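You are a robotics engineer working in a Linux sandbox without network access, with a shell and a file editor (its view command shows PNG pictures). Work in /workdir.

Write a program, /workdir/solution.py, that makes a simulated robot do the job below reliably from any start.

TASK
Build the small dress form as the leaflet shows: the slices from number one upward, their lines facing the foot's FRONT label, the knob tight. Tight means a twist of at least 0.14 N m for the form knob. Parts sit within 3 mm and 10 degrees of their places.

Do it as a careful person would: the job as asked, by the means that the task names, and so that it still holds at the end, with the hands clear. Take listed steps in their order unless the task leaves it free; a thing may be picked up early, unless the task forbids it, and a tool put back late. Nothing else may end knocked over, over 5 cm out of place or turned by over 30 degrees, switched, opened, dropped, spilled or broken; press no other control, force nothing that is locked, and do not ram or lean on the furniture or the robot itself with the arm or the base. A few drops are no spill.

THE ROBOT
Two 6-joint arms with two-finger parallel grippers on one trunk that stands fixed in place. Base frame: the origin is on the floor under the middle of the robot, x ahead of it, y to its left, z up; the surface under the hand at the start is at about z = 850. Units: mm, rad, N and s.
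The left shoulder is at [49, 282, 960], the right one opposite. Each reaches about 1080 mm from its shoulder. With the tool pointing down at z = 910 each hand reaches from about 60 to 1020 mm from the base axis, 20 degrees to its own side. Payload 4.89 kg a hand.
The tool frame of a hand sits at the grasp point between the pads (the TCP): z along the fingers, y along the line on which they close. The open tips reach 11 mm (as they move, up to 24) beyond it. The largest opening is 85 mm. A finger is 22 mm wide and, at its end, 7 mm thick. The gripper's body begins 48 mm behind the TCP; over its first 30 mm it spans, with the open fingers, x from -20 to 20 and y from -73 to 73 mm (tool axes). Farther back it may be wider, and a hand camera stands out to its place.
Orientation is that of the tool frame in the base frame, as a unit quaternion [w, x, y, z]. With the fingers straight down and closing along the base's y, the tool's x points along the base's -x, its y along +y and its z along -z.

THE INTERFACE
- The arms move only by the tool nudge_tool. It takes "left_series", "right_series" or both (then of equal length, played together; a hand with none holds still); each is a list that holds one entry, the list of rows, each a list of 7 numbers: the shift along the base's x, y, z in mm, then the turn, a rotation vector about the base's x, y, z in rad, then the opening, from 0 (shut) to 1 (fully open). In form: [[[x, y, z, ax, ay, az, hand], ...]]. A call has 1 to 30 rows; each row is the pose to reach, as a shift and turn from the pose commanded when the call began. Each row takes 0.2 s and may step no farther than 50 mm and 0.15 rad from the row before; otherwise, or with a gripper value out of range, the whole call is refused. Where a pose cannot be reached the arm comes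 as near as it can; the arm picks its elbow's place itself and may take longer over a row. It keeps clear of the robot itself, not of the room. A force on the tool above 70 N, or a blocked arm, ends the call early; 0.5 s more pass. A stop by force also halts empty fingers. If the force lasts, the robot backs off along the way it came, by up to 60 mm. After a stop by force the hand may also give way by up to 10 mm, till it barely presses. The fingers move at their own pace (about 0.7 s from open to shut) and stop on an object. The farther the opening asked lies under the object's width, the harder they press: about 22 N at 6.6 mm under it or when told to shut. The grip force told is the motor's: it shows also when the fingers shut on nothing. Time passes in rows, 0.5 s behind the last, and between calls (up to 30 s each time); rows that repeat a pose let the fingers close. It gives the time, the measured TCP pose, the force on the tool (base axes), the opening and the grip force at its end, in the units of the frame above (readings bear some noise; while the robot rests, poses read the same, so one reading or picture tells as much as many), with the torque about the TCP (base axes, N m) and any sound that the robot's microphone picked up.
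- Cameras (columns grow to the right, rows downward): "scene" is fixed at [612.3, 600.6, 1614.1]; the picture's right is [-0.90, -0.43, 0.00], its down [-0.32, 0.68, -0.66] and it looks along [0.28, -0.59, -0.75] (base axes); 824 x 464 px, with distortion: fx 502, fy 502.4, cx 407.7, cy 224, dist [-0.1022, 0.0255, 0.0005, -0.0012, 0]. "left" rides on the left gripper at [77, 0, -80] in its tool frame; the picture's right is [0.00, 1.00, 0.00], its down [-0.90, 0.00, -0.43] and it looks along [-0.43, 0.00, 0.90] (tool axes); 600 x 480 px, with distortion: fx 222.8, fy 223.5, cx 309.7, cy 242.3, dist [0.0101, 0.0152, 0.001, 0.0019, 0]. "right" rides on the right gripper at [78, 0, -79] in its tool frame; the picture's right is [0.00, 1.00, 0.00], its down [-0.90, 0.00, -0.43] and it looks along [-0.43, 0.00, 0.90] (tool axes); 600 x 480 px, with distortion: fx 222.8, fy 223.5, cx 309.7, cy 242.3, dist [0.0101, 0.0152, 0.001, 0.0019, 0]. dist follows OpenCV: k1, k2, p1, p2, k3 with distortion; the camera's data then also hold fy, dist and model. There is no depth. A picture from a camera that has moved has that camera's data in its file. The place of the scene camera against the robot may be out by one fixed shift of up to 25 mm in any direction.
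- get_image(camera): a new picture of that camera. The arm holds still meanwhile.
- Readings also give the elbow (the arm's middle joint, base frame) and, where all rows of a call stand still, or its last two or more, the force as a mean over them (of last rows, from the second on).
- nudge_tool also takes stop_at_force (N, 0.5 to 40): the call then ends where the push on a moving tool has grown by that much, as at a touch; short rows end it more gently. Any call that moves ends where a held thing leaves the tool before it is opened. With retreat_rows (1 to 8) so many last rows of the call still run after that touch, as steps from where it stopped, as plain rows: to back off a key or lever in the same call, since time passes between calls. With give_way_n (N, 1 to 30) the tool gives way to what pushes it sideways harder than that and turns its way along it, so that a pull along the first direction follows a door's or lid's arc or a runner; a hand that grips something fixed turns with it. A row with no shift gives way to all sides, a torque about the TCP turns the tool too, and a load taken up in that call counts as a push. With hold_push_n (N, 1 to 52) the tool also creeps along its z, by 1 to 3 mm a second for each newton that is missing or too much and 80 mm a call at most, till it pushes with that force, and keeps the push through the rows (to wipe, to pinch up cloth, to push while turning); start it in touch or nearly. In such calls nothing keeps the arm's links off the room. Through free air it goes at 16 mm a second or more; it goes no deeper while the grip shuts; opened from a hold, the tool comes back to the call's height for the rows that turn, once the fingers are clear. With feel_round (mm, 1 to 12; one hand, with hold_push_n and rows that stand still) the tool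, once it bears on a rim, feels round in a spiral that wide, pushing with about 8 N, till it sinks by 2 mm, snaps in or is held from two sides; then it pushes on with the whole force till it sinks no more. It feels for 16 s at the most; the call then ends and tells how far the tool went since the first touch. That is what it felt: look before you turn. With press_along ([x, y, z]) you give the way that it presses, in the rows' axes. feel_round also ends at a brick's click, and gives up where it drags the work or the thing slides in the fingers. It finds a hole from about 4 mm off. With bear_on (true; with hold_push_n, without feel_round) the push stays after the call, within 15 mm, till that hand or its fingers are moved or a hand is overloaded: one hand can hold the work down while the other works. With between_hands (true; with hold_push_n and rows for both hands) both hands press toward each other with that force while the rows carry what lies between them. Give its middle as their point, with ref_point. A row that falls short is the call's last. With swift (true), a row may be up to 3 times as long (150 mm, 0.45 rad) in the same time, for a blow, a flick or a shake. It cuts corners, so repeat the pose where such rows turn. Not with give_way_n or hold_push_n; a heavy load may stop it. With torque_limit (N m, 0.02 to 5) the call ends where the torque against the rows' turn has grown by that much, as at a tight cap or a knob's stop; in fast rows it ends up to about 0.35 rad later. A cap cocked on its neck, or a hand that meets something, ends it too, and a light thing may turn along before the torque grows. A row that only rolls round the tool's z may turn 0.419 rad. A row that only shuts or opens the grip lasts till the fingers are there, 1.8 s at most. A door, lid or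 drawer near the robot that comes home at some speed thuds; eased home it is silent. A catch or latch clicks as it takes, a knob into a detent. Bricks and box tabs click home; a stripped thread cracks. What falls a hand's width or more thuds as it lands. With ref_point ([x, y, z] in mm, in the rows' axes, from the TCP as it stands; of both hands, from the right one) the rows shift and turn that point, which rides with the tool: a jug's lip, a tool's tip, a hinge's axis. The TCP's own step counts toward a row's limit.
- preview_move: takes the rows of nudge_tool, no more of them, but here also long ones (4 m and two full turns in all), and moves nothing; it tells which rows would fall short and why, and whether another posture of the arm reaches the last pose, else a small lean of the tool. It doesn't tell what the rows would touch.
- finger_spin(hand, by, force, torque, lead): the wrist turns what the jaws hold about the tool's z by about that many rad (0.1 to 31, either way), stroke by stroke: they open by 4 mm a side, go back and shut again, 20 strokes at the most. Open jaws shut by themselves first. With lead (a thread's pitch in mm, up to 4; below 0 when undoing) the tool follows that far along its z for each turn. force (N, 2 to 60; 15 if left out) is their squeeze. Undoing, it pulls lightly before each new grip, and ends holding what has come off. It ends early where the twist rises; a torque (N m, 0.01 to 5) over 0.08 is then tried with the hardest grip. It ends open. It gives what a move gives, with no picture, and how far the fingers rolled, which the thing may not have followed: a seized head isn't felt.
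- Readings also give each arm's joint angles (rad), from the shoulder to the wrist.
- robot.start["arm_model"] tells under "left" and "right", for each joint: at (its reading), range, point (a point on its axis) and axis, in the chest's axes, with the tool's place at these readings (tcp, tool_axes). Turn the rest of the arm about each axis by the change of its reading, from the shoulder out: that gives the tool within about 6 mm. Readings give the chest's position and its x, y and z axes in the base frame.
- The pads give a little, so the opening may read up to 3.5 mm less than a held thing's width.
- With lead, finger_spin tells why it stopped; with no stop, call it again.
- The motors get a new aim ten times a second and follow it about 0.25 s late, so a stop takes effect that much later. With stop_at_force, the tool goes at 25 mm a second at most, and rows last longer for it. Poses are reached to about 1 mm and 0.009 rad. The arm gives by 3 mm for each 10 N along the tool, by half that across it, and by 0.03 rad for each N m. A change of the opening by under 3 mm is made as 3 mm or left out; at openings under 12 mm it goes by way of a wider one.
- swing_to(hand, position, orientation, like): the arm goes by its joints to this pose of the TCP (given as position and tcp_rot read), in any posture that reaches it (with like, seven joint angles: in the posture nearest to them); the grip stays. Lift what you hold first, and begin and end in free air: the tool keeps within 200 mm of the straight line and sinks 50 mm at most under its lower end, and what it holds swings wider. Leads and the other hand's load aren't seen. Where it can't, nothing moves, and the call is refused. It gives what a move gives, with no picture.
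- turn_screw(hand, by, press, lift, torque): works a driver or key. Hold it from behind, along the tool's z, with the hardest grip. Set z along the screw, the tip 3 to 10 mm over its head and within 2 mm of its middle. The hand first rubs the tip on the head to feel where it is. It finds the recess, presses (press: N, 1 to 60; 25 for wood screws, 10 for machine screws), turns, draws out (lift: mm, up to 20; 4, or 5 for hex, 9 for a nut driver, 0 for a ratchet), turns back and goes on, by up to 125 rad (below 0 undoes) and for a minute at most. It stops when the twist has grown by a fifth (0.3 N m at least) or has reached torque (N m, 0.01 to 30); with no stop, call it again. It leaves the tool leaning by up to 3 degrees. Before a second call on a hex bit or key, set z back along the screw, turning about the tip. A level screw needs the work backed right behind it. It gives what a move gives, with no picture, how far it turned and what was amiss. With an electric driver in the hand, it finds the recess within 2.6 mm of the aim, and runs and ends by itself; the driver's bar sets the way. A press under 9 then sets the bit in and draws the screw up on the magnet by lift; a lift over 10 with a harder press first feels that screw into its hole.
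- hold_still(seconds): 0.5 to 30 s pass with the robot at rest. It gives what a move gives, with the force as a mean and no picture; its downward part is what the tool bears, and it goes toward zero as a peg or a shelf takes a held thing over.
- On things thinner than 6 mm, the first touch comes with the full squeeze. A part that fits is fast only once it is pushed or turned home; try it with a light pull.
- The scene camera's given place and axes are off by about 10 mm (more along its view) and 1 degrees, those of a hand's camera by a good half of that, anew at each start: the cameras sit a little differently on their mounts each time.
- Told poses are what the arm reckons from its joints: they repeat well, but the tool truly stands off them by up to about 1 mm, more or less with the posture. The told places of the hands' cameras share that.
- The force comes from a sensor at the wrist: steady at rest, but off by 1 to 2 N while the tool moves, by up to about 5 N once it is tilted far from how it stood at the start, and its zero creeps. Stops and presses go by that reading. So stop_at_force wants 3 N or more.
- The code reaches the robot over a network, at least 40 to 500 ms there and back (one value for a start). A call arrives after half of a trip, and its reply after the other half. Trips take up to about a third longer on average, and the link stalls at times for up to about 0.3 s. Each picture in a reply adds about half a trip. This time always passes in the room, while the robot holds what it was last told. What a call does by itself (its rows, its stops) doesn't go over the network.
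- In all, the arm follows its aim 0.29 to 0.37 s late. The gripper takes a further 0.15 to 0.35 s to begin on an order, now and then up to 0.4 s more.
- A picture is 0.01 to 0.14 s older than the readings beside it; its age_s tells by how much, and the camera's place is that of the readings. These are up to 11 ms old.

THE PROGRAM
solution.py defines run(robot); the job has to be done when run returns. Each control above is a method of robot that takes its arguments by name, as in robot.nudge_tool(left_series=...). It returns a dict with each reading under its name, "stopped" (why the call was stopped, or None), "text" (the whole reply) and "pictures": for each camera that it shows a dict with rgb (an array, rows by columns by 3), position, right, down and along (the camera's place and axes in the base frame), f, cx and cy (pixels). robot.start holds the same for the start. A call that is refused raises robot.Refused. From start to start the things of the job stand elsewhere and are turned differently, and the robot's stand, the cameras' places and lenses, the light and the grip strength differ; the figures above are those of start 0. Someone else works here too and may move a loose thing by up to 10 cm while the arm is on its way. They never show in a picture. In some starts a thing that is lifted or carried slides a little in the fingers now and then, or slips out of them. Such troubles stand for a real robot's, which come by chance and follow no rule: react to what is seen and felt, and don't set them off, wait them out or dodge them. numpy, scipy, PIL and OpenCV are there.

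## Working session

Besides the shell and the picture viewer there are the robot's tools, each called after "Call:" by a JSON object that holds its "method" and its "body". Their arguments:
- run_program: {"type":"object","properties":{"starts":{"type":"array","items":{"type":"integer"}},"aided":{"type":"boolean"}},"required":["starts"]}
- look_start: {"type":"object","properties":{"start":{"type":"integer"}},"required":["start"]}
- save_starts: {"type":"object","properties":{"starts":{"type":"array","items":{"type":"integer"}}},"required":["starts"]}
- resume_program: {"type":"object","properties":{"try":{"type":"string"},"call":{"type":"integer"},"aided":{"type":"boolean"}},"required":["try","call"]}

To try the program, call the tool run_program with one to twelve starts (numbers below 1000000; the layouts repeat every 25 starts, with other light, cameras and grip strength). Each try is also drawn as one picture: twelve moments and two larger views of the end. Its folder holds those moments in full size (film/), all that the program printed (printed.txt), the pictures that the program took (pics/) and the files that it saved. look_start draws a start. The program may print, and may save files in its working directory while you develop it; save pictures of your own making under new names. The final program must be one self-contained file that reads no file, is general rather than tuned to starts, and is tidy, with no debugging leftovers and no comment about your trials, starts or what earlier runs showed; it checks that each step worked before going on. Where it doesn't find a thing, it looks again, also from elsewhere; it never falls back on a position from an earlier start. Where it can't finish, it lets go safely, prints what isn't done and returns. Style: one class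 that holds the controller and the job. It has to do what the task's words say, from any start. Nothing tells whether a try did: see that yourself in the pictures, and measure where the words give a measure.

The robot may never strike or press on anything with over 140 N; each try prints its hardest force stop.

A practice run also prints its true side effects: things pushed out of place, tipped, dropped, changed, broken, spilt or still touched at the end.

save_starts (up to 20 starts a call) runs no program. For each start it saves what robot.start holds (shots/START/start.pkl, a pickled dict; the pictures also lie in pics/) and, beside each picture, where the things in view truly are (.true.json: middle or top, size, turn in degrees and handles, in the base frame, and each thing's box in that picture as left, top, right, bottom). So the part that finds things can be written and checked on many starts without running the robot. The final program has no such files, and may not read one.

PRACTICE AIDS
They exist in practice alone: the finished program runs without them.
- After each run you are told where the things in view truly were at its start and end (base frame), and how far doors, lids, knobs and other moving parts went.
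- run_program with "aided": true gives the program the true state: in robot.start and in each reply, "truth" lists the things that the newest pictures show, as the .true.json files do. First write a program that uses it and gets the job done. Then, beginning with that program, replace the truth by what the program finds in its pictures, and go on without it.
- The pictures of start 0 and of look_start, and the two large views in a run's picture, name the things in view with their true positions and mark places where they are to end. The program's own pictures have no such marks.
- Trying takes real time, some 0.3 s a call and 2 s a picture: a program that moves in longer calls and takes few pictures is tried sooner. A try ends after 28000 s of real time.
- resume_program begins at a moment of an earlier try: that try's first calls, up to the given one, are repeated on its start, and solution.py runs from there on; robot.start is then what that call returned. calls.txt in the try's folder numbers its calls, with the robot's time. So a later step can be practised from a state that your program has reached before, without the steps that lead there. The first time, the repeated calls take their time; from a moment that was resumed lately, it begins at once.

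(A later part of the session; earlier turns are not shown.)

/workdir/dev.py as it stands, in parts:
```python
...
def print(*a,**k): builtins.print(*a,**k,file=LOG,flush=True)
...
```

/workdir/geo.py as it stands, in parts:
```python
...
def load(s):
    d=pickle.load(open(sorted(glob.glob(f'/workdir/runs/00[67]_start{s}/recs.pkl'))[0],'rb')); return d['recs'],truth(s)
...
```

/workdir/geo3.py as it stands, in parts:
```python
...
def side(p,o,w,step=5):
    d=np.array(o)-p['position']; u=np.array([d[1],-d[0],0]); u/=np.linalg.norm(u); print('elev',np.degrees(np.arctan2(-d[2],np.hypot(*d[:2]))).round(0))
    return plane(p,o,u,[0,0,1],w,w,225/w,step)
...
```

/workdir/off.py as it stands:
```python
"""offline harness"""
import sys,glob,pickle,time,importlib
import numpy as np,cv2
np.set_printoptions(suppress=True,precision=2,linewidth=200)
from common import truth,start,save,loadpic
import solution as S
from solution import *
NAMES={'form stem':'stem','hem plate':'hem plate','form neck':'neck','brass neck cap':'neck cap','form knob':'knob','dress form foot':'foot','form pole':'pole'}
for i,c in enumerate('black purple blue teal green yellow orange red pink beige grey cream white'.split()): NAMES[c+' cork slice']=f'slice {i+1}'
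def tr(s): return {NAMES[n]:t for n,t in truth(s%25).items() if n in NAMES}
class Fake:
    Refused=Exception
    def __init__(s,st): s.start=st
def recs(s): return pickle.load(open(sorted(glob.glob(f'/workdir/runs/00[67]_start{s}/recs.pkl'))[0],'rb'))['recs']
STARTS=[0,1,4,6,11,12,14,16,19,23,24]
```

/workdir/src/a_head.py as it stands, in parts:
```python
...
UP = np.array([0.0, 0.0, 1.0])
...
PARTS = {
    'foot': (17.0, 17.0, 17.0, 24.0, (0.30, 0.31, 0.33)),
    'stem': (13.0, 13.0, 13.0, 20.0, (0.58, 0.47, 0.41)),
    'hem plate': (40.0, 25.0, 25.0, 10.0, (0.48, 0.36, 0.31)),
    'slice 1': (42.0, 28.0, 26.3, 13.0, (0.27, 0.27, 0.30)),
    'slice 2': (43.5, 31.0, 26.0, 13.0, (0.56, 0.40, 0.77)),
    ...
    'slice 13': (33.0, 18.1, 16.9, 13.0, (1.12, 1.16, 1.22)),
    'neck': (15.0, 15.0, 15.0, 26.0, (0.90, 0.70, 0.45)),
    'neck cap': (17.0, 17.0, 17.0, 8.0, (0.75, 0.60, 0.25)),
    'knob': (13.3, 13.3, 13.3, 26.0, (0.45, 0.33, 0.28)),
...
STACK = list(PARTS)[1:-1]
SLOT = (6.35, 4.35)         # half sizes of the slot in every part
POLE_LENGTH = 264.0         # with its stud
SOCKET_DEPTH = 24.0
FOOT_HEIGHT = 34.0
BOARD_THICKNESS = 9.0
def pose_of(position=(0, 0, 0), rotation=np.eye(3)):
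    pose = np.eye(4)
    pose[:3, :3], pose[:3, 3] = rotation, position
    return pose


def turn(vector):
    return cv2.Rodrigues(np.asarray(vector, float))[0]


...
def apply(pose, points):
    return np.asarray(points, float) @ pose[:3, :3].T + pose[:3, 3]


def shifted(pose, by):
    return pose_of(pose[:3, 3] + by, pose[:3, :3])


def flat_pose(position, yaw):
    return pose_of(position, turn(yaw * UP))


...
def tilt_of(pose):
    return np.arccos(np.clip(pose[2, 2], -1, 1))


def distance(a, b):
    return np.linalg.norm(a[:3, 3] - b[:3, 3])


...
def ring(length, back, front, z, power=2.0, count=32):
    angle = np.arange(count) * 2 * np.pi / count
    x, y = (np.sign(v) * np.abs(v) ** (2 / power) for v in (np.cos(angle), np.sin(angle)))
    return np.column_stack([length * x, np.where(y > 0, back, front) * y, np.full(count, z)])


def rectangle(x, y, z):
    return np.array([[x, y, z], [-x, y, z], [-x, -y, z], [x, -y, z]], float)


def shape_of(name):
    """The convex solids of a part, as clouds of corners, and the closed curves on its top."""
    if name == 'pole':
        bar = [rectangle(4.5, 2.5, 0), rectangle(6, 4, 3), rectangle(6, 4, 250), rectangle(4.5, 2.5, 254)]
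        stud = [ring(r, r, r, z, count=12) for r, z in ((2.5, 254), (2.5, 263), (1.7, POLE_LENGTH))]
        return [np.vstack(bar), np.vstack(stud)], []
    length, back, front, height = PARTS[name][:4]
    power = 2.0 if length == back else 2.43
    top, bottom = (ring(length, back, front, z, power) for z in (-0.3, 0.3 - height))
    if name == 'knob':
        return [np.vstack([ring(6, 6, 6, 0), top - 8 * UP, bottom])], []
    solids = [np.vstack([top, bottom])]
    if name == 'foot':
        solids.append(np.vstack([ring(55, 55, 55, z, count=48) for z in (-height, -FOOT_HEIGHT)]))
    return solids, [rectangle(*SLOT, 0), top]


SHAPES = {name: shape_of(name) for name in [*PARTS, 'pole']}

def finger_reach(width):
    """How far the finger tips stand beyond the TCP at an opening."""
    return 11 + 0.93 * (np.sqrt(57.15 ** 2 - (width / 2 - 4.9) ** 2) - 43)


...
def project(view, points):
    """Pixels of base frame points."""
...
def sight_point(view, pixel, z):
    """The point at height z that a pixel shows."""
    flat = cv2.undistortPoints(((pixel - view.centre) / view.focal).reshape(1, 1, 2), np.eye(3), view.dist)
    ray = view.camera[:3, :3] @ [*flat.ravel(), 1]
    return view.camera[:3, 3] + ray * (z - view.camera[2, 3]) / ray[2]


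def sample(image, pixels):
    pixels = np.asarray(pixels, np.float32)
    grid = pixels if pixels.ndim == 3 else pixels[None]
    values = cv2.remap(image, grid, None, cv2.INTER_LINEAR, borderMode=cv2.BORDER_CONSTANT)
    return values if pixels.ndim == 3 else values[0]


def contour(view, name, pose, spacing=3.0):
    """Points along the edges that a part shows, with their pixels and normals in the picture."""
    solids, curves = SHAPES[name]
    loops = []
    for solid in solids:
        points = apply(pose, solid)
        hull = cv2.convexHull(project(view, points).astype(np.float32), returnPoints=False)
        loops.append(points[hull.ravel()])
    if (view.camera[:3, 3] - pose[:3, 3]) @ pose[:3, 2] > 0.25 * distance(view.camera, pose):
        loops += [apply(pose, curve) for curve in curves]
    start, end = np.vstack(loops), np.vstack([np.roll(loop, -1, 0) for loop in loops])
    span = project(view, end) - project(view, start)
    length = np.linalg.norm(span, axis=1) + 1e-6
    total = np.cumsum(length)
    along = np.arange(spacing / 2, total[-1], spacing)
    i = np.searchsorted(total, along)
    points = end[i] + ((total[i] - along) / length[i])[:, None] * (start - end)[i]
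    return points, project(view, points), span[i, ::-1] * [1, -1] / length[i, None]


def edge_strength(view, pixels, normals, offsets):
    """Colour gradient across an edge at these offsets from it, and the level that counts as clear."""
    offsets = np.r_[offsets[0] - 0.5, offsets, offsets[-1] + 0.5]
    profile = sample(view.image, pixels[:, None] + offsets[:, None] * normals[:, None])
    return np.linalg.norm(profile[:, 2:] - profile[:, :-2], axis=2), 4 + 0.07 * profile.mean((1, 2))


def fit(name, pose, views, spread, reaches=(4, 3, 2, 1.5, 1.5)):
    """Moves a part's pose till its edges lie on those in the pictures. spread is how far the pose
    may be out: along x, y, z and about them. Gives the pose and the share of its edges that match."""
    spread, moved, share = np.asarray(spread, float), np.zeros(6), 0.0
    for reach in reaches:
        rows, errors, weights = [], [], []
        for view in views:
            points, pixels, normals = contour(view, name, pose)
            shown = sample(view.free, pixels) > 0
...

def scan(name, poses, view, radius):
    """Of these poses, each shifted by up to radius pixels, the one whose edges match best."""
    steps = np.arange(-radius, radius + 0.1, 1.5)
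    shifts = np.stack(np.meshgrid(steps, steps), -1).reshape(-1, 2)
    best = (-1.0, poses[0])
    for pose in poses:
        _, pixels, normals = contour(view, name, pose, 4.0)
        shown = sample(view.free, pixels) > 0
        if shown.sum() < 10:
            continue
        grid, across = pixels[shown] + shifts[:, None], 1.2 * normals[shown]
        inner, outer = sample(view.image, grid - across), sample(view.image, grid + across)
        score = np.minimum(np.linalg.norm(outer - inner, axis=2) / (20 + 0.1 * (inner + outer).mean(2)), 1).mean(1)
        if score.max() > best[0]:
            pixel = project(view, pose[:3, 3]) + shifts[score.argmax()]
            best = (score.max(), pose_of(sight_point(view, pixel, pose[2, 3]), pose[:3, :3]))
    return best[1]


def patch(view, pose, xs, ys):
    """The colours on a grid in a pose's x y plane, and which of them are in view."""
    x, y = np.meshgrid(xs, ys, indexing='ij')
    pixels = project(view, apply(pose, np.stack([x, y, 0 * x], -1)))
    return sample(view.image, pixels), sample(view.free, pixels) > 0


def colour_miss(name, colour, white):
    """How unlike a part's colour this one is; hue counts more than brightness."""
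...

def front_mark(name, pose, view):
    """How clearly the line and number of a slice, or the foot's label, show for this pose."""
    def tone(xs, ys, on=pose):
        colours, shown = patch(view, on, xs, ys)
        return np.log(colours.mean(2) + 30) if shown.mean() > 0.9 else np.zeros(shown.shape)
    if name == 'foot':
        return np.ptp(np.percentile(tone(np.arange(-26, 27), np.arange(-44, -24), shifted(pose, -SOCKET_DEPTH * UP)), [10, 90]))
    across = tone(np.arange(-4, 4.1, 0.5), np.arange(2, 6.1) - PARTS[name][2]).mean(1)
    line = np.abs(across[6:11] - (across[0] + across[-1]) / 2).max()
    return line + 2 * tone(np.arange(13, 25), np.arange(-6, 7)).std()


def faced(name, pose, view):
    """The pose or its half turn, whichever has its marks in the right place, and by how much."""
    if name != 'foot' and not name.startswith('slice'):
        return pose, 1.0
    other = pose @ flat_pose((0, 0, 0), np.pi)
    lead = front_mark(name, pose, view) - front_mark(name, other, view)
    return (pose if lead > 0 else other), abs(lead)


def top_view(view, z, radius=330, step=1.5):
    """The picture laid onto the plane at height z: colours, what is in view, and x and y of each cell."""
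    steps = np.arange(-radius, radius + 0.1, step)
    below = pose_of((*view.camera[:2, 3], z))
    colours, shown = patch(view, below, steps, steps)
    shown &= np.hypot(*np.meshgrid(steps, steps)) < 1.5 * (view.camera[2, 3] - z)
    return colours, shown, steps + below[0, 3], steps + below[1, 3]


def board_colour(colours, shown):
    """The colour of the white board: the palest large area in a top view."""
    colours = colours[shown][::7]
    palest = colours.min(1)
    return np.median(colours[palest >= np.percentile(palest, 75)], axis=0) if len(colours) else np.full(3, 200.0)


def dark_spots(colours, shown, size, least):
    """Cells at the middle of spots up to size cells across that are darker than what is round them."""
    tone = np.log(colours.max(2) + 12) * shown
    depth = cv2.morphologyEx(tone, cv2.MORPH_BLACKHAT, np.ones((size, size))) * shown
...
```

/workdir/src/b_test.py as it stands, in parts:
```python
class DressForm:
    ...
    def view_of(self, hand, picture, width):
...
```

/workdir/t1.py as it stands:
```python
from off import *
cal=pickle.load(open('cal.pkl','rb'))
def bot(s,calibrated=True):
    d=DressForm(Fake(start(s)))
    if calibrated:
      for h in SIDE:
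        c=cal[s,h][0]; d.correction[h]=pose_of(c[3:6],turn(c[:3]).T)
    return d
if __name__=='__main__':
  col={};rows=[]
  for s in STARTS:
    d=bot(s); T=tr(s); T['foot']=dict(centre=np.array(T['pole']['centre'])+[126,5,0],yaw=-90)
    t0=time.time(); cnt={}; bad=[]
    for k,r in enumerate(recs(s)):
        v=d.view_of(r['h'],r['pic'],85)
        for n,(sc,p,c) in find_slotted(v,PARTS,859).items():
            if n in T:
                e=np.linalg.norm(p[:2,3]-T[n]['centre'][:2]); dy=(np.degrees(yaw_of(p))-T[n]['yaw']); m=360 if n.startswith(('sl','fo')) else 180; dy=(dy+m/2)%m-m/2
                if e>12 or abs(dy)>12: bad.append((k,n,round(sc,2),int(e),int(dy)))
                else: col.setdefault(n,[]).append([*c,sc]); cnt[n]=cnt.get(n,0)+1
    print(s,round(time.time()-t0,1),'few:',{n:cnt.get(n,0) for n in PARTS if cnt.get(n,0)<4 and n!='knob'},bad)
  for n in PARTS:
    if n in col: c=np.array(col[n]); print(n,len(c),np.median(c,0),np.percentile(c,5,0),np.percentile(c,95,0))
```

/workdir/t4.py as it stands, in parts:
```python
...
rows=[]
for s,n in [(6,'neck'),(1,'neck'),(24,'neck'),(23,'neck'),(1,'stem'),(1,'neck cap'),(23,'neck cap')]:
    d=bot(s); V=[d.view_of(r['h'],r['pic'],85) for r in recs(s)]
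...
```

View /workdir/pics/a.png

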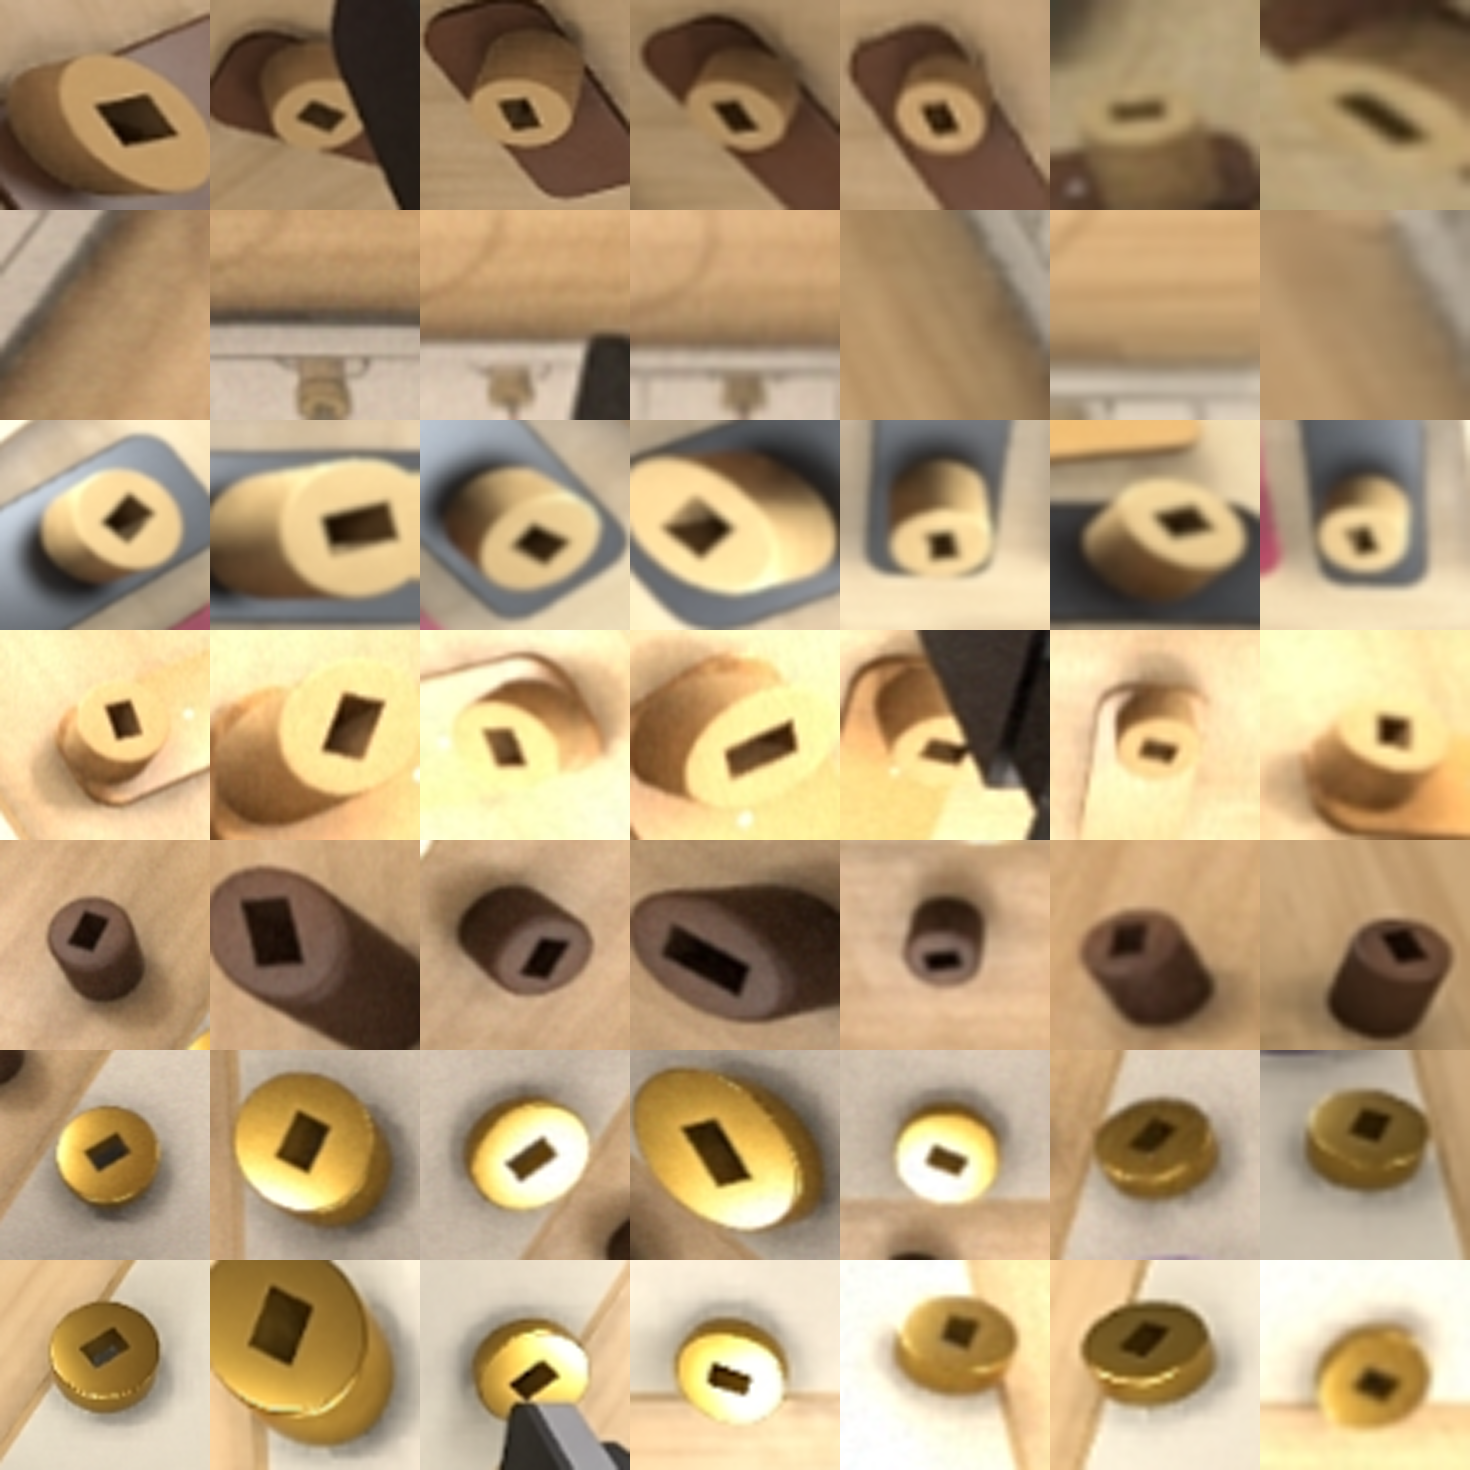

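```bash
cd /workdir; cat > t5.py <<'E'
from t1 import *
import itertools
out=pickle.load(open('det.pkl','rb'))
def profile(V,p,h,name):
    # radial position of silhouette edges at heights, from tangent rays
    res={}
    for z in np.arange(-1,-h,-2.0):
        rs=[]
        for v in V:
            c=p[:3,3]+z*UP; d=c-v.camera[:3,3]
            if -d[2]/np.linalg.norm(d)>0.8 or np.linalg.norm(d)>330: continue
            t=np.cross(d,UP); t/=np.linalg.norm(t); r=np.arange(9,19,0.1); e=[]
            for sg in (1,-1):
                px=project(v,c+sg*r[:,None]*t)
                if not sample(v.free,px).all(): break
                from scipy.ndimage import gaussian_filter1d as G
                g=np.linalg.norm(G(sample(v.image,px),4,axis=0,order=1),axis=1); e.append(r[g.argmax()])
            if len(e)==2: rs.append(np.mean(e))
        res[z]=np.median(rs) if rs else np.nan
    return np.array(list(res.values()))
for s,n in [(24,'neck'),(0,'neck'),(12,'neck'),(1,'stem'),(19,'stem'),(11,'stem'),(23,'stem'),(1,'neck cap'),(23,'neck cap')]:
    d=bot(s); h='right' if n=='neck' else 'left'; V=[d.view_of(r['h'],r['pic'],85) for r in recs(s) if r['h']==h]
    o=[x for x in out if x[0]==s and x[2]==n]
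    b=max(o,key=lambda a:sum(x[3] for x in o if distance(x[4],a[4])<12)+0.1*a[3])[4]
    V=[v for v in V if distance(v.camera,b)<330]
    keep=SHAPES[n]; SHAPES[n]=([rectangle(*SLOT,0)],[rectangle(*SLOT,0)])
    for i in range(2): b,sh=fit(n,b,V,(9,9,9,.001,.001,.5),(5,4,3,2,1.5))
    H=PARTS[n][3]; best=[]
    for rt,rb,hh in itertools.product(np.arange(-3,1.1,0.5),np.arange(-1.5,1.6,.5),(0,)):
        r=PARTS[n][0]; top=ring(r+rt,r+rt,r+rt,-.3); SHAPES[n]=([np.vstack([top,ring(r+rb,r+rb,r+rb,.3-H)])],[top])
        e=[]
        for v in V:
            _,px,nn=contour(v,n,b,2); m=sample(v.free,px)>0
            if m.sum()>10: st,cl=edge_strength(v,px[m],nn[m],np.array([0.])); e.append(np.mean(np.sqrt(st[:,0]/cl)))
        best.append((np.mean(e),r+rt,r+rb))
    SHAPES[n]=keep
    print(s,n,b[:3,3],round(sh,2),np.array(max(best)),profile(V,b,H,n).round(1))
E
python3 t5.py
```

```text
24 neck [ 959.82 -231.58  869.88] 0.91 [ 1.55 14.5  14.  ] [14.5 14.3 14.  13.4 13.  13.6 14.6 14.6 14.4 14.5 14.  13.8 13.1]
0 neck [ 988.91 -365.13  870.64] 1.0 [ 1.43 15.   13.5 ] [14.5 14.6 14.3 13.9 13.2 12.5 12.4 14.5 14.5 14.4 13.9 13.6 14.1]
12 neck [ 967.44 -414.18  869.6 ] 0.97 [ 1.48 15.   13.5 ] [14.4 14.6 14.3 13.7 13.4 12.8 14.5 14.6 14.6 14.5 14.2 14.7 14.3]
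1 stem [987.6   69.2  869.08] 1.0 [ 1.94 13.   12.5 ] [13.3 13.4 13.4 13.3 13.3 13.3 13.2 13.2 13.2 13.2]
19 stem [908.14 190.61 878.5 ] 1.0 [ 2.06 13.   13.  ] [13.4 13.5 13.5 13.4 13.4 13.3 13.4 13.3 13.1 13.4]
11 stem [922.44  95.03 868.4 ] 0.67 [ 1.08 10.   14.5 ] [12.2 13.  13.5 13.8 13.8 13.8 14.  13.8 13.6 13.6]
23 stem [960.63  35.66 868.27] 0.68 [ 0.89 12.5  11.5 ] [12.4 14.1 11.7 13.8 12.8 13.4 11.4 13.6 14.3 11. ]
1 neck cap [924.4   86.75 866.77] 1.0 [ 1.69 16.5  17.  ] [16.6 16.7 16.6 16.6]
23 neck cap [883.86 -65.33 867.8 ] 1.0 [ 1.65 16.5  17.  ] [16.5 16.8 16.4 16.1]
```

```bash
cd /workdir; cat > t5.py <<'E'
from t1 import *
import itertools
out=pickle.load(open('det.pkl','rb'))
ims=[]
for s,n in [(24,'neck'),(0,'neck'),(12,'neck'),(6,'neck'),(16,'neck'),(1,'stem'),(19,'stem'),(1,'neck cap')]:
    d=bot(s); h='right' if n=='neck' else 'left'; V=[d.view_of(r['h'],r['pic'],85) for r in recs(s) if r['h']==h]
    o=[x for x in out if x[0]==s and x[2]==n]
    if s==6: o=[x for x in out if x[:3]==(6,9,'stem')]
    b=max(o,key=lambda a:sum(x[3] for x in o if distance(x[4],a[4])<12)+0.1*a[3])[4]
    V=[v for v in V if distance(v.camera,b)<330]
    keep=SHAPES[n]; SHAPES[n]=([rectangle(*SLOT,0)],[rectangle(*SLOT,0)])
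    for i in range(2): b,sh=fit(n,b,V,(9,9,9,.001,.001,.5),(5,4,3,2,1.5))
    H=PARTS[n][3]; best=[]
    for rt,rb,hh in itertools.product(np.arange(-1,.6,0.25),np.arange(-1,1.1,.5),np.arange(max(5,H-12),H+3,1.)):
        r=PARTS[n][0]; top=ring(r+rt,r+rt,r+rt,-.3); SHAPES[n]=([np.vstack([top,ring(r+rb,r+rb,r+rb,.3-hh)])],[top])
        e=[]
        for v in V:
            _,px,nn=contour(v,n,b,2); m=sample(v.free,px)>0
            if m.sum()>10: st,cl=edge_strength(v,px[m],nn[m],np.array([0.])); e.append(np.mean(np.sqrt(st[:,0]/cl)))
        best.append((np.mean(e),r+rt,r+rb,hh))
    SHAPES[n]=keep
    print(s,n,b[:3,3],round(sh,2),np.array(max(best)), 'lvl',np.median([l[2] for k,l in cal[s,h][1].items() if 'slice' in k]).round(1))
E
python3 t5.py; python3 -c "
import cv2,numpy as np
a=cv2.imread('runs/009_start1/pics/108_right.png')[160:260,270:410]; b=cv2.imread('runs/009_start1/pics/122_left.png')[170:250,190:280]
cv2.imwrite('pics/a.png',np.hstack([cv2.resize(a,(700,500),interpolation=cv2.INTER_CUBIC),cv2.resize(b,(560,500),interpolation=cv2.INTER_CUBIC)]))"
```

```text
24 neck [ 959.82 -231.58  869.88] 0.91 [ 1.64 14.5  14.5  16.  ] lvl 872.1
0 neck [ 988.91 -365.13  870.64] 1.0 [ 1.5  14.75 14.5  16.  ] lvl 872.7
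12 neck [ 967.44 -414.18  869.6 ] 0.97 [ 1.6  14.75 15.   15.  ] lvl 871.6
6 neck [ 953.48 -299.57  870.68] 1.0 [ 1.7  14.75 14.5  16.  ] lvl 872.7
16 neck [914.49 197.88 876.05] 0.0 [nan 14. 14. 14.] lvl 872.8
1 stem [987.6   69.2  869.08] 1.0 [ 1.96 12.75 13.   19.  ] lvl 870.6
19 stem [908.14 190.61 878.5 ] 1.0 [ 2.06 13.   13.   19.  ] lvl 871.1
1 neck cap [924.4   86.75 866.77] 1.0 [ 1.7 16.5 16.5  9. ] lvl 870.6
numpy/_core/fromnumeric.py:3860: RuntimeWarning: Mean of empty slice.
  return _methods._mean(a, axis=axis, dtype=dtype,
numpy/_core/_methods.py:144: RuntimeWarning: invalid value encountered in scalar divide
  ret = ret.dtype.type(ret / rcount)
```

View /workdir/pics/a.png

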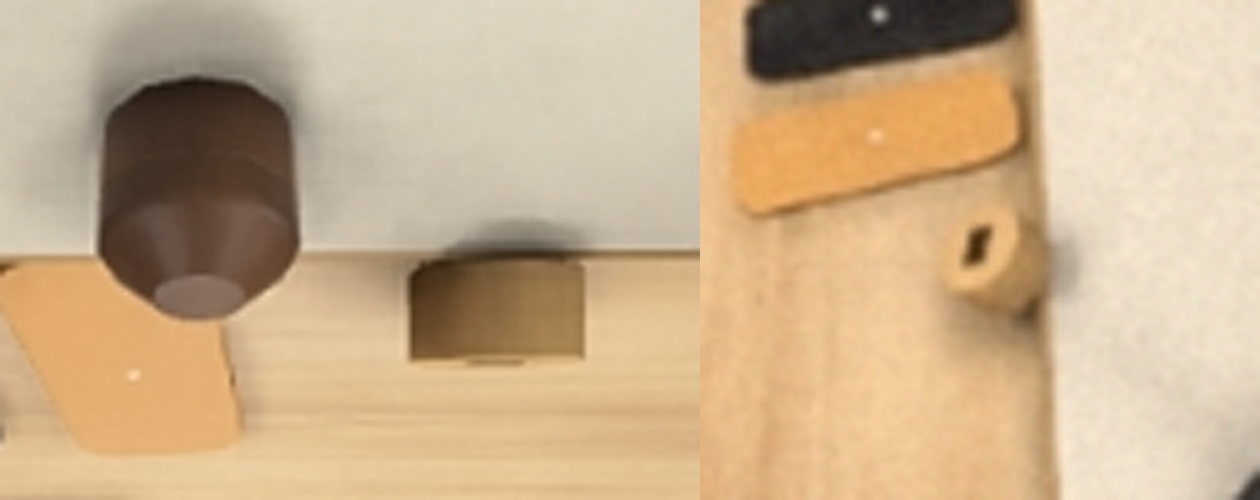

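```bash
cd /workdir; python3 - <<'E'
import re
s=open('src/a_head.py').read()
s=s.replace(", 13.0, (0.27, 0.27",", 13.4, (0.27, 0.27")
s=re.sub(r"('slice \d+': \([\d.]+, [\d.]+, [\d.]+, )13\.0",r"\g<1>13.4",s)
s=s.replace("'neck': (15.0, 15.0, 15.0, 26.0, (0.90, 0.70, 0.45))","'neck': (14.8, 14.8, 14.8, 16.0, (1.00, 0.85, 0.61))")
s=s.replace("'neck cap': (17.0, 17.0, 17.0, 8.0, (0.75, 0.60, 0.25))","'neck cap': (16.7, 16.7, 16.7, 8.0, (0.76, 0.60, 0.28))")
s=s.replace("'stem': (13.0, 13.0, 13.0, 20.0, (0.58, 0.47, 0.41))","'stem': (13.2, 13.2, 13.2, 20.0, (0.55, 0.43, 0.37))")
i=s.index("def shape_of(name):"); j=s.index("def finger_reach")
s=s[:i]+'''def pole_shape(start=0.0):
    """The pole from this height up: its bar and its stud."""
    foot = [rectangle(6, 4, min(start, 247))] if start else [rectangle(4.5, 2.5, 0), rectangle(6, 4, 3)]
    bar = foot + [rectangle(6, 4, 249), rectangle(4.5, 2.5, 253)]
    stud = [ring(r, r, r, z, count=12) for r, z in ((2.5, 253), (2.5, 263), (1.7, POLE_LENGTH))]
    return ([np.vstack(bar)] if start < 250 else []) + [np.vstack(stud)], []


def shape_of(name):
    """The convex solids of a part, as clouds of corners, and the closed curves on its top."""
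    length, back, front, height = PARTS[name][:4]
    power = 2.0 if length == back else 2.43
    top, bottom = (ring(length, back, front, z, power) for z in (-0.3, 0.3 - height))
    if name == 'knob':
        return [np.vstack([ring(6, 6, 6, 0), top - 8 * UP, bottom])], []
    solids = [np.vstack([top, bottom])]
    if name == 'foot':
        solids.append(np.vstack([ring(55, 55, 55, z, count=48) for z in (-height, -FOOT_HEIGHT)]))
    return solids, [rectangle(*SLOT, 0), top]


SHAPES = {'pole': pole_shape(), **{name: shape_of(name) for name in PARTS}}


def lowest(name, pose):
    return apply(pose, np.vstack(SHAPES[name][0]))[:, 2].min()


def middle_of(name, pose):
    return apply(pose, (POLE_LENGTH if name == 'pole' else -PARTS[name][3]) / 2 * UP)


'''+s[j:]
s=s.replace("def contour(view, name, pose,","def contour(view, shape, pose,").replace("solids, curves = SHAPES[name]\n","solids, curves = shape\n")
s=s.replace("def fit(name, pose,","def fit(shape, pose,").replace("contour(view, name, pose","contour(view, shape, pose").replace("def scan(name, poses,","def scan(shape, poses,")
s=s.replace("    steps = np.arange(-radius, radius + 0.1, 1.5)\n    shifts","    steps = 1.5 * np.arange(-(radius // 1.5), radius // 1.5 + 1)\n    shifts")
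i=s.index("def front_mark(")
s=s[:i]+'''def front_mark(name, pose, view):
    """How clearly the line and number of a slice, or the foot's label, show for this pose."""
    def tone(xs, ys, on=pose):
        colours, shown = patch(view, on, xs, ys)
        return np.log(colours.mean(2) + 30) if shown.mean() > 0.9 else np.full(shown.shape, np.nan)
    if name == 'foot':
        label = tone(np.arange(-26, 27), np.arange(-44, -24), shifted(pose, -SOCKET_DEPTH * UP))
        return np.array([np.ptp(np.percentile(label, [10, 90]))])
    across = tone(np.arange(-4, 4.1, 0.5), np.arange(2, 6.1) - PARTS[name][2]).mean(1)
    line = np.abs(across[6:11] - (across[0] + across[-1]) / 2).max()
    return np.array([line, 2 * tone(np.arange(13, 25), np.arange(-6, 7)).std()])


def facing(name, pose, views):
    """Above 0 if the marks are where this pose puts them, below 0 if they fit its half turn."""
    if name != 'foot' and not name.startswith('slice'):
        return 1.0
    return sum(np.nansum(front_mark(name, pose, view) - front_mark(name, pose @ HALF_TURN, view)) for view in views)


def faced(name, pose, views):
    return pose if facing(name, pose, views) >= 0 else pose @ HALF_TURN


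def top_view(view, z, step=1.5):
    """The picture laid onto the plane at height z: colours, what is in view, and x and y of each cell."""
    radius = np.clip(1.5 * (view.camera[2, 3] - z), 60, 350)
    steps = np.arange(-radius, radius + 0.1, step)
    below = pose_of((*view.camera[:2, 3], z))
    colours, shown = patch(view, below, steps, steps)
    shown &= np.hypot(*np.meshgrid(steps, steps)) < radius
    return colours, shown, steps + below[0, 3], steps + below[1, 3]


def board_colour(view, level):
    """The colour of the white board: the palest large area under the camera."""
    colours, shown = top_view(view, level, 6.0)[:2]
    colours = colours[shown] if shown.any() else np.full((1, 3), 200.0)
    return np.median(colours[colours.min(1) >= np.percentile(colours.min(1), 75)], axis=0)


def peaks(score, size, least):
    """Cells at which a score has a peak, the highest first."""
    cells = np.argwhere((score == cv2.dilate(score, np.ones((size, size)))) & (score > least))
    return cells[np.argsort(-score[tuple(cells.T)])]


def slot_at(view, point):
    """Pose of the slot near a point and the colour round it, or None if there is no slot."""
    steps = np.arange(-14, 14.1, 0.5)
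    x, y = np.meshgrid(steps, steps, indexing='ij')
    radius = np.hypot(x, y)
    for _ in range(2):
        colours, shown = patch(view, pose_of(point), steps, steps)
        if shown[radius < 10].mean() < 0.95:
            return None
        rim = (radius > 9.5) & (radius < 12) & shown
        tone = colours.max(2)
        face, floor = np.median(tone[rim]), np.percentile(tone[radius < 6], 15)
        if face + 12 < 1.3 * (floor + 12):
            return None
        dark = np.clip((face - tone) / (face - floor) * 2 - 0.5, 0, 1) * (radius < 9.5)
        point = point + np.array([(dark * x).sum(), (dark * y).sum(), 0]) / dark.sum()
    yaws = np.radians(np.arange(0, 180, 10))[:, None, None]
    u, v = x * np.cos(yaws) + y * np.sin(yaws), y * np.cos(yaws) - x * np.sin(yaws)
    slots = (np.abs(u) < SLOT[0]) & (np.abs(v) < SLOT[1])
    overlap = np.minimum(slots, dark).sum((1, 2)) / np.maximum(slots, dark).sum((1, 2))
    if overlap.max() < 0.55 or np.ptp(np.percentile(tone[rim], [20, 80])) > face - floor:
        return None
    return flat_pose(point, yaws[overlap.argmax()].item()), np.median(colours[rim], axis=0)


def rested(name, rotation, view, pixel, level):
    """The pose with this rotation whose origin shows at a pixel and which rests on a level."""
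    return pose_of(sight_point(view, pixel, level - lowest(name, pose_of(rotation=rotation))), rotation)


def best_fit(name, guesses, views, level, lean=0.02):
    """The best score and pose from these guesses; floating or sunken poses count less."""
    best = (0.0, guesses[0])
    for guess in guesses:
        pose, share = fit(SHAPES[name], guess, views, (5, 5, 4, lean, lean, 0.3))
        miss = abs(lowest(name, pose) - level + BOARD_THICKNESS / 2)
        best = max(best, (share - 0.02 * max(0, miss - 10), pose), key=lambda entry: entry[0])
        if best[0] > 0.8 and lean < 0.1:
            break
    return best


def find_slotted(view, level, names=PARTS):
    """Sightings (score, name, pose) of the parts that lie slot up near this level."""
    colours, shown, xs, ys = top_view(view, level + 13)
    tone = np.log(colours.max(2) + 12) * shown
    depth = cv2.GaussianBlur(cv2.morphologyEx(tone, cv2.MORPH_BLACKHAT, np.ones((13, 13))) * shown, (0, 0), 1.8)
    sightings = []
    for i, j in peaks(depth, 7, 0.12)[:60]:
        slot = slot_at(view, np.array([xs[i], ys[j], level + 13]))
        if slot is None:
            continue
        rotation, pixel, guesses = slot[0][:3, :3], project(view, slot[0][:3, 3]), []
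        misses = {name: colour_miss(name, slot[1], view.white) * (0.6 if name == 'neck cap' else 1)
                  for name in ['foot', *STACK]}
        likely = [name for name in sorted(misses, key=misses.get)[:4] if misses[name] < 0.45]
        if not any(name in names for name in likely):
            continue
        for name in likely:
            flat = [faced(name, rested(name, rotation, view, pixel, z), [view]) for z in (level, level - 7)]
            score, pose = best_fit(name, flat, [view], level)
            guesses.append((score - 0.6 * misses[name], name, pose))
        if max(guess[0] for guess in guesses) < 0.6:
            for name in likely[:2]:
                leaning = [rested(name, turn(0.3 * axis) @ rotation, view, pixel, level - BOARD_THICKNESS)
                           for axis in ring(1, 1, 1, 0, count=6)]
                score, pose = best_fit(name, [faced(name, pose, [view]) for pose in leaning], [view], level, 0.2)
                guesses.append((score - 0.1 - 0.6 * misses[name], name, pose))
        score, name, pose = max(guesses, key=lambda guess: guess[0])
        if score > 0.45 and name in names:
            sightings.append((score, name, pose))
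    return sightings


def find_by_colour(view, level, name):
    """Sightings of a part by its colour and outline alone, upright or on its side."""
    length, back, _, height = PARTS[name][:4]
    colours, shown, xs, ys = top_view(view, level + 10, 2.5)
    alike = (np.exp(-(colour_miss(name, colours, view.white) / 0.25) ** 2) * shown).astype(np.float32)
    blobs = cv2.GaussianBlur(alike, (0, 0), 3) - cv2.GaussianBlur(alike, (0, 0), length / 2)
    spins = [turn(yaw * UP) for yaw in np.radians(np.arange(0, 360 if name == 'knob' else 180, 15))]
    upright = [np.eye(3)] if length == back else spins
    sightings = []
    for i, j in peaks(blobs, 9, 0.15)[:5]:
        pixel, guesses = project(view, (xs[i], ys[j], level + 10)), []
        for rotations in (upright, [spin @ turn((np.pi / 2, 0, 0)) for spin in spins]):
            for z in (level, level - 7):
                poses = [shifted(rested(name, rotation, view, pixel, z), height / 2 * rotation[:, 2]) for rotation in rotations]
                poses = [shifted(pose, (z - lowest(name, pose)) * UP) for pose in poses]
                guesses.append(scan(SHAPES[name], poses, view, 2200 / distance(view.camera, poses[0])))
        for guess in guesses:
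            score, pose = best_fit(name, [guess], [view], level)
            if score > 0.6:
                sightings.append((score - 0.1 * (tilt_of(pose) > 1), name, pose))
    return sightings


def find_pole(view, level):
    """Sightings of the lying pole: a long narrow band with the same ground on both sides."""
    colours, shown, xs, ys = top_view(view, level + 15, 2.0)
    tone, size, bands = np.where(shown[..., None], np.log(colours + 30), np.nan).astype(np.float32), len(xs), []
    for degrees in range(0, 180, 2):
        spin = cv2.getRotationMatrix2D(((size - 1) / 2,) * 2, degrees, 1)
        image = cv2.warpAffine(tone, spin, (size, size), flags=cv2.INTER_NEAREST, borderValue=(np.nan,) * 3)
        near, far = image - np.roll(image, 7, 0), image - np.roll(image, -7, 0)
        ridge = np.minimum(np.abs(near).sum(2), np.abs(far).sum(2)) - 0.5 * np.abs(near - far).sum(2)
        score = cv2.blur(np.nan_to_num(np.clip(ridge, -0.1, 0.25)), (129, 3))
        row, column = np.unravel_index(score.argmax(), score.shape)
        j, i = cv2.invertAffineTransform(spin) @ [column, row, 1]
        bands.append((score.max(), xs[0] + 2 * i, ys[0] + 2 * j, np.radians(90 - degrees)))
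    _, x, y, yaw = max(bands)
    sightings = []
    for end in (0, np.pi):
        for roll in (0, np.pi / 2):
            rotation = turn((yaw + end + np.pi / 2) * UP) @ turn((np.pi / 2, 0, 0)) @ turn(roll * UP)
            poses = [pose_of((x, y, level + 13) + (slide - POLE_LENGTH / 2) * rotation[:, 2], rotation) for slide in range(-24, 25, 4)]
            pose = fit(SHAPES['pole'], poses[6], [view], (5, 5, 4, 0.02, 0.02, 0.05), (8, 6, 4, 3))[0]
            pose = max((pose @ pose_of(slide * UP) for slide in np.arange(-30, 30, 1.5)), key=lambda pose: pole_ends(pose, [view]))
            pose, share = fit(SHAPES['pole'], pose, [view], (3, 3, 4, 0.02, 0.02, 0.05))
            if share > 0.5:
                sightings.append(((share + pole_ends(pose, [view])) / 2, 'pole', pose))
    return sightings


def pole_ends(pose, views):
    """How well the two ends of the pole match the pictures at this pose."""
    scores = [0.0]
    for view in views:
        points, pixels, normals = contour(view, SHAPES['pole'], pose, 1.5)
        along = (points - pose[:3, 3]) @ pose[:3, 2]
        ends = ((along < 4) | (along > 248)) & (sample(view.free, pixels) > 0)
        if ends.sum() > 10:
            strength, clear = edge_strength(view, pixels[ends], normals[ends], np.zeros(1))
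            scores.append(np.mean(np.minimum(strength[:, 0] / clear / 2, 1)))
    return max(scores)


def settle_sightings(sightings):
    """One pose for each name: that which most sightings agree on, no two things in one place."""
    middles = np.array([middle_of(name, pose)[:2] for _, name, pose in sightings]).reshape(-1, 2)
    ranked = []
    for (score, name, pose), middle in zip(sightings, middles):
        near = np.linalg.norm(middles - middle, axis=1) < 18
        votes = sum(other[0] ** 3 for other, close in zip(sightings, near) if close and other[1] == name)
        ranked.append((votes + 0.5 * score, name, pose, middle))
    chosen = {}
    for _, name, pose, middle in sorted(ranked, key=lambda entry: -entry[0]):
        taken = [middle_of(other, place)[:2] for other, place in chosen.items() if 'pole' not in (name, other)]
        if name not in chosen and all(np.linalg.norm(middle - spot) > 18 for spot in taken):
            chosen[name] = pose
    return chosen


def find_board(views, centre):
    """Pose and half sizes of the white board on which this point lies."""
    xs, ys = np.arange(-390, 391, 3.0), np.arange(-720, 721, 3.0)
    votes = np.zeros((len(xs), len(ys)))
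    for view in views:
        colours, shown = patch(view, pose_of(centre), xs, ys)
        x, y = np.meshgrid(xs + centre[0] - view.camera[0, 3], ys + centre[1] - view.camera[1, 3], indexing='ij')
        shown &= np.hypot(x, y) < 1.5 * (view.camera[2, 3] - centre[2])
        tint = np.log((colours + 10) / (view.white + 10))
        votes += shown * np.where((np.ptp(tint, axis=2) < 0.1) & (tint.mean(2) > -0.6), 1, -0.7)
    count, labels, stats, _ = cv2.connectedComponentsWithStats(cv2.morphologyEx((votes > 0).astype(np.uint8), cv2.MORPH_OPEN, np.ones((3, 3))))
    near = labels[100:160, 200:280]
    cells = np.argwhere(labels == np.bincount(near[near > 0], minlength=count).argmax())
    (x, y), size, degrees = cv2.minAreaRect((cells * 3.0 + (xs[0], ys[0])).astype(np.float32))
    return flat_pose(centre + (x, y, 0), np.radians(degrees)), np.array(size) / 2 + 1.5


'''
s=s.replace("SHAPES = {'pole'","HALF_TURN = flat_pose((0, 0, 0), np.pi)\nSHAPES = {'pole'")
open('src/a_head.py','w').write(s)
t=open('src/b_test.py').read()
t=t.replace("        return view\n","        view.white = board_colour(view, 859)\n        return view\n")
open('src/b_test.py','w').write(t)
E
cat src/a_head.py src/b_test.py > solution.py
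cat > t2.py <<'E'
from t1 import *
from multiprocessing import Pool
cv2.setNumThreads(1)
def one(s):
    d=bot(s); out=[]; t=np.zeros(3); V=[]
    for k,r in enumerate(recs(s)):
        v=d.view_of(r['h'],r['pic'],85); V.append(v)
        t0=time.time(); a=find_slotted(v,859); t1=time.time()
        if k in (10,11,12,14): a+=find_by_colour(v,859,'knob')
        if s==14 and k<9: a+=find_by_colour(v,859,'stem')
        t2=time.time()
        if k%9 in (2,4,7,8): a+=find_pole(v,859)
        t+=[t1-t0,t2-t1,time.time()-t2]
        out+=[(k,*x) for x in a]
    return out,t,find_board(V,np.array([*(np.array(tr(s)['pole']['centre'][:2])+[126,5]),859]))
if __name__=='__main__':
    pickle.dump(dict(zip(STARTS,Pool(2).map(one,STARTS))),open('det.pkl','wb'))
E
cat > t3.py <<'E'
from t1 import *
D=pickle.load(open('det.pkl','rb'))
for s,(out,t,B) in D.items():
    T=tr(s); T['foot']=dict(centre=np.array(T['pole']['centre'])+[126,5,0],yaw=-90)
    C=settle_sightings([o[1:] for o in out]); msg=[]
    for n in SHAPES:
        if n not in C: msg.append('MISSING '+n); continue
        p=C[n]; m=middle_of(n,p); o=[x for x in out if x[2]==n]; g=[x for x in o if np.linalg.norm(middle_of(n,x[3])[:2]-m[:2])<18]
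        if n in T:
            e=np.linalg.norm(m[:2]-T[n]['centre'][:2])
            if e>5: msg.append(f'OFF {n} {e:.0f}')
        if n in('neck','knob','pole') or tilt_of(p)>0.1: msg.append(f'{n}{m.round().astype(int)} t{np.degrees(tilt_of(p)):.0f} n{len({x[0] for x in g})} {max(x[1] for x in g):.2f}'+(f' dir{p[1,2]:.0f} roll{p[2,0]:.0f}' if n=='pole' else ''))
        w=[x for x in o if not any(x is y for y in g)]
        if w and max(x[1] for x in w)>0.6: msg.append(f'false {n} {len(w)} {max(x[1] for x in w):.2f}')
    print(s,t.round(),B[0][:2,3].round()-T['foot']['centre'][:2],B[1].round(),'; '.join(msg))
E
python3 t2.py; python3 t3.py
```

```text
0 [13.  1.  4.] [-34.   0.] [424. 126.] OFF pole 124; pole[723  38 867] t89 n1 0.49 dir1 roll1; OFF stem 9; false slice 1 1 0.65; OFF slice 9 6; neck[ 991 -366  860] t0 n7 0.93; false neck 2 0.76; knob[ 911 -249  869] t0 n4 1.00; false knob 3 0.61
1 [15.  1.  4.] [-35.   0.] [126. 427.] OFF pole 63; pole[ 742 -148  875] t92 n1 0.44 dir-1 roll0; OFF stem 10; OFF slice 9 6; neck[ 963 -211  861] t24 n4 0.70; false neck 1 0.73; knob[ 920 -263  871] t0 n4 1.00; false knob 5 0.61
4 [15.  1.  5.] [-35.   1.] [426. 126.] OFF pole 393; pole[1001  189  871] t90 n2 0.43 dir1 roll0; neck[936 -84 867] t0 n4 0.63; false neck 2 0.74; knob[ 842 -211  870] t0 n4 1.00; false knob 3 0.64
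6 [13.  1.  4.] [-35.   1.] [426. 126.] OFF pole 414; pole[1005  319  867] t90 n1 0.40 dir1 roll0; MISSING hem plate; OFF slice 9 6; neck[ 958 -299  858] t1 n3 0.95; knob[ 859 -100  871] t0 n4 1.00; false knob 5 0.90
11 [13.  1.  4.] [-36.  -2.] [426. 128.] OFF pole 425; pole[ 702 -459  869] t90 n1 0.54 dir0 roll1; OFF stem 7; MISSING hem plate; false slice 11 2 0.62; neck[957 -89 859] t0 n6 0.69; knob[ 841 -187  870] t0 n4 1.00
12 [13.  1.  4.] [-35.   1.] [426. 126.] MISSING pole; OFF slice 9 6; neck[ 966 -414  863] t0 n5 0.87; false neck 1 0.73; knob[ 892 -243  869] t0 n4 1.00
14 [14.  2.  4.] [-35.   1.] [426. 126.] MISSING pole; OFF stem 8; stem[969  96 872] t90 n4 0.90; false stem 2 0.65; neck[1015 -146  858] t1 n4 0.72; knob[ 909 -200  870] t0 n4 1.00; false knob 5 0.68
16 [13.  1.  4.] [-34.   0.] [427. 126.] MISSING pole; OFF slice 9 6; false slice 11 1 0.73; neck[ 948 -308  866] t0 n3 0.80; false neck 1 0.77; knob[ 860 -101  871] t0 n4 1.00; false knob 5 0.91
19 [14.  1.  4.] [-29.   0.] [428. 132.] OFF pole 121; pole[ 703 -104  863] t92 n1 0.44 dir1 roll0; OFF slice 9 5; neck[964 201 865] t0 n6 0.78; false neck 5 0.68; MISSING neck cap; knob[ 909 -151  870] t0 n4 1.00; false knob 6 0.69
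23 [13.  1.  4.] [-35.  15.] [440. 126.] OFF pole 71; pole[ 695 -116  881] t89 n1 0.56 dir1 roll-0; OFF stem 6; OFF slice 9 7; neck[ 946 -353  859] t0 n7 0.75; false neck 1 0.72; knob[ 861 -349  870] t0 n4 1.00
24 [14.  1.  4.] [-38.  76.] [140. 503.] MISSING pole; OFF stem 8; OFF slice 9 8; neck[ 959 -232  863] t1 n7 0.92; false neck 1 0.79; knob[ 862 -149  865] t0 n4 1.00; false knob 8 0.80
```

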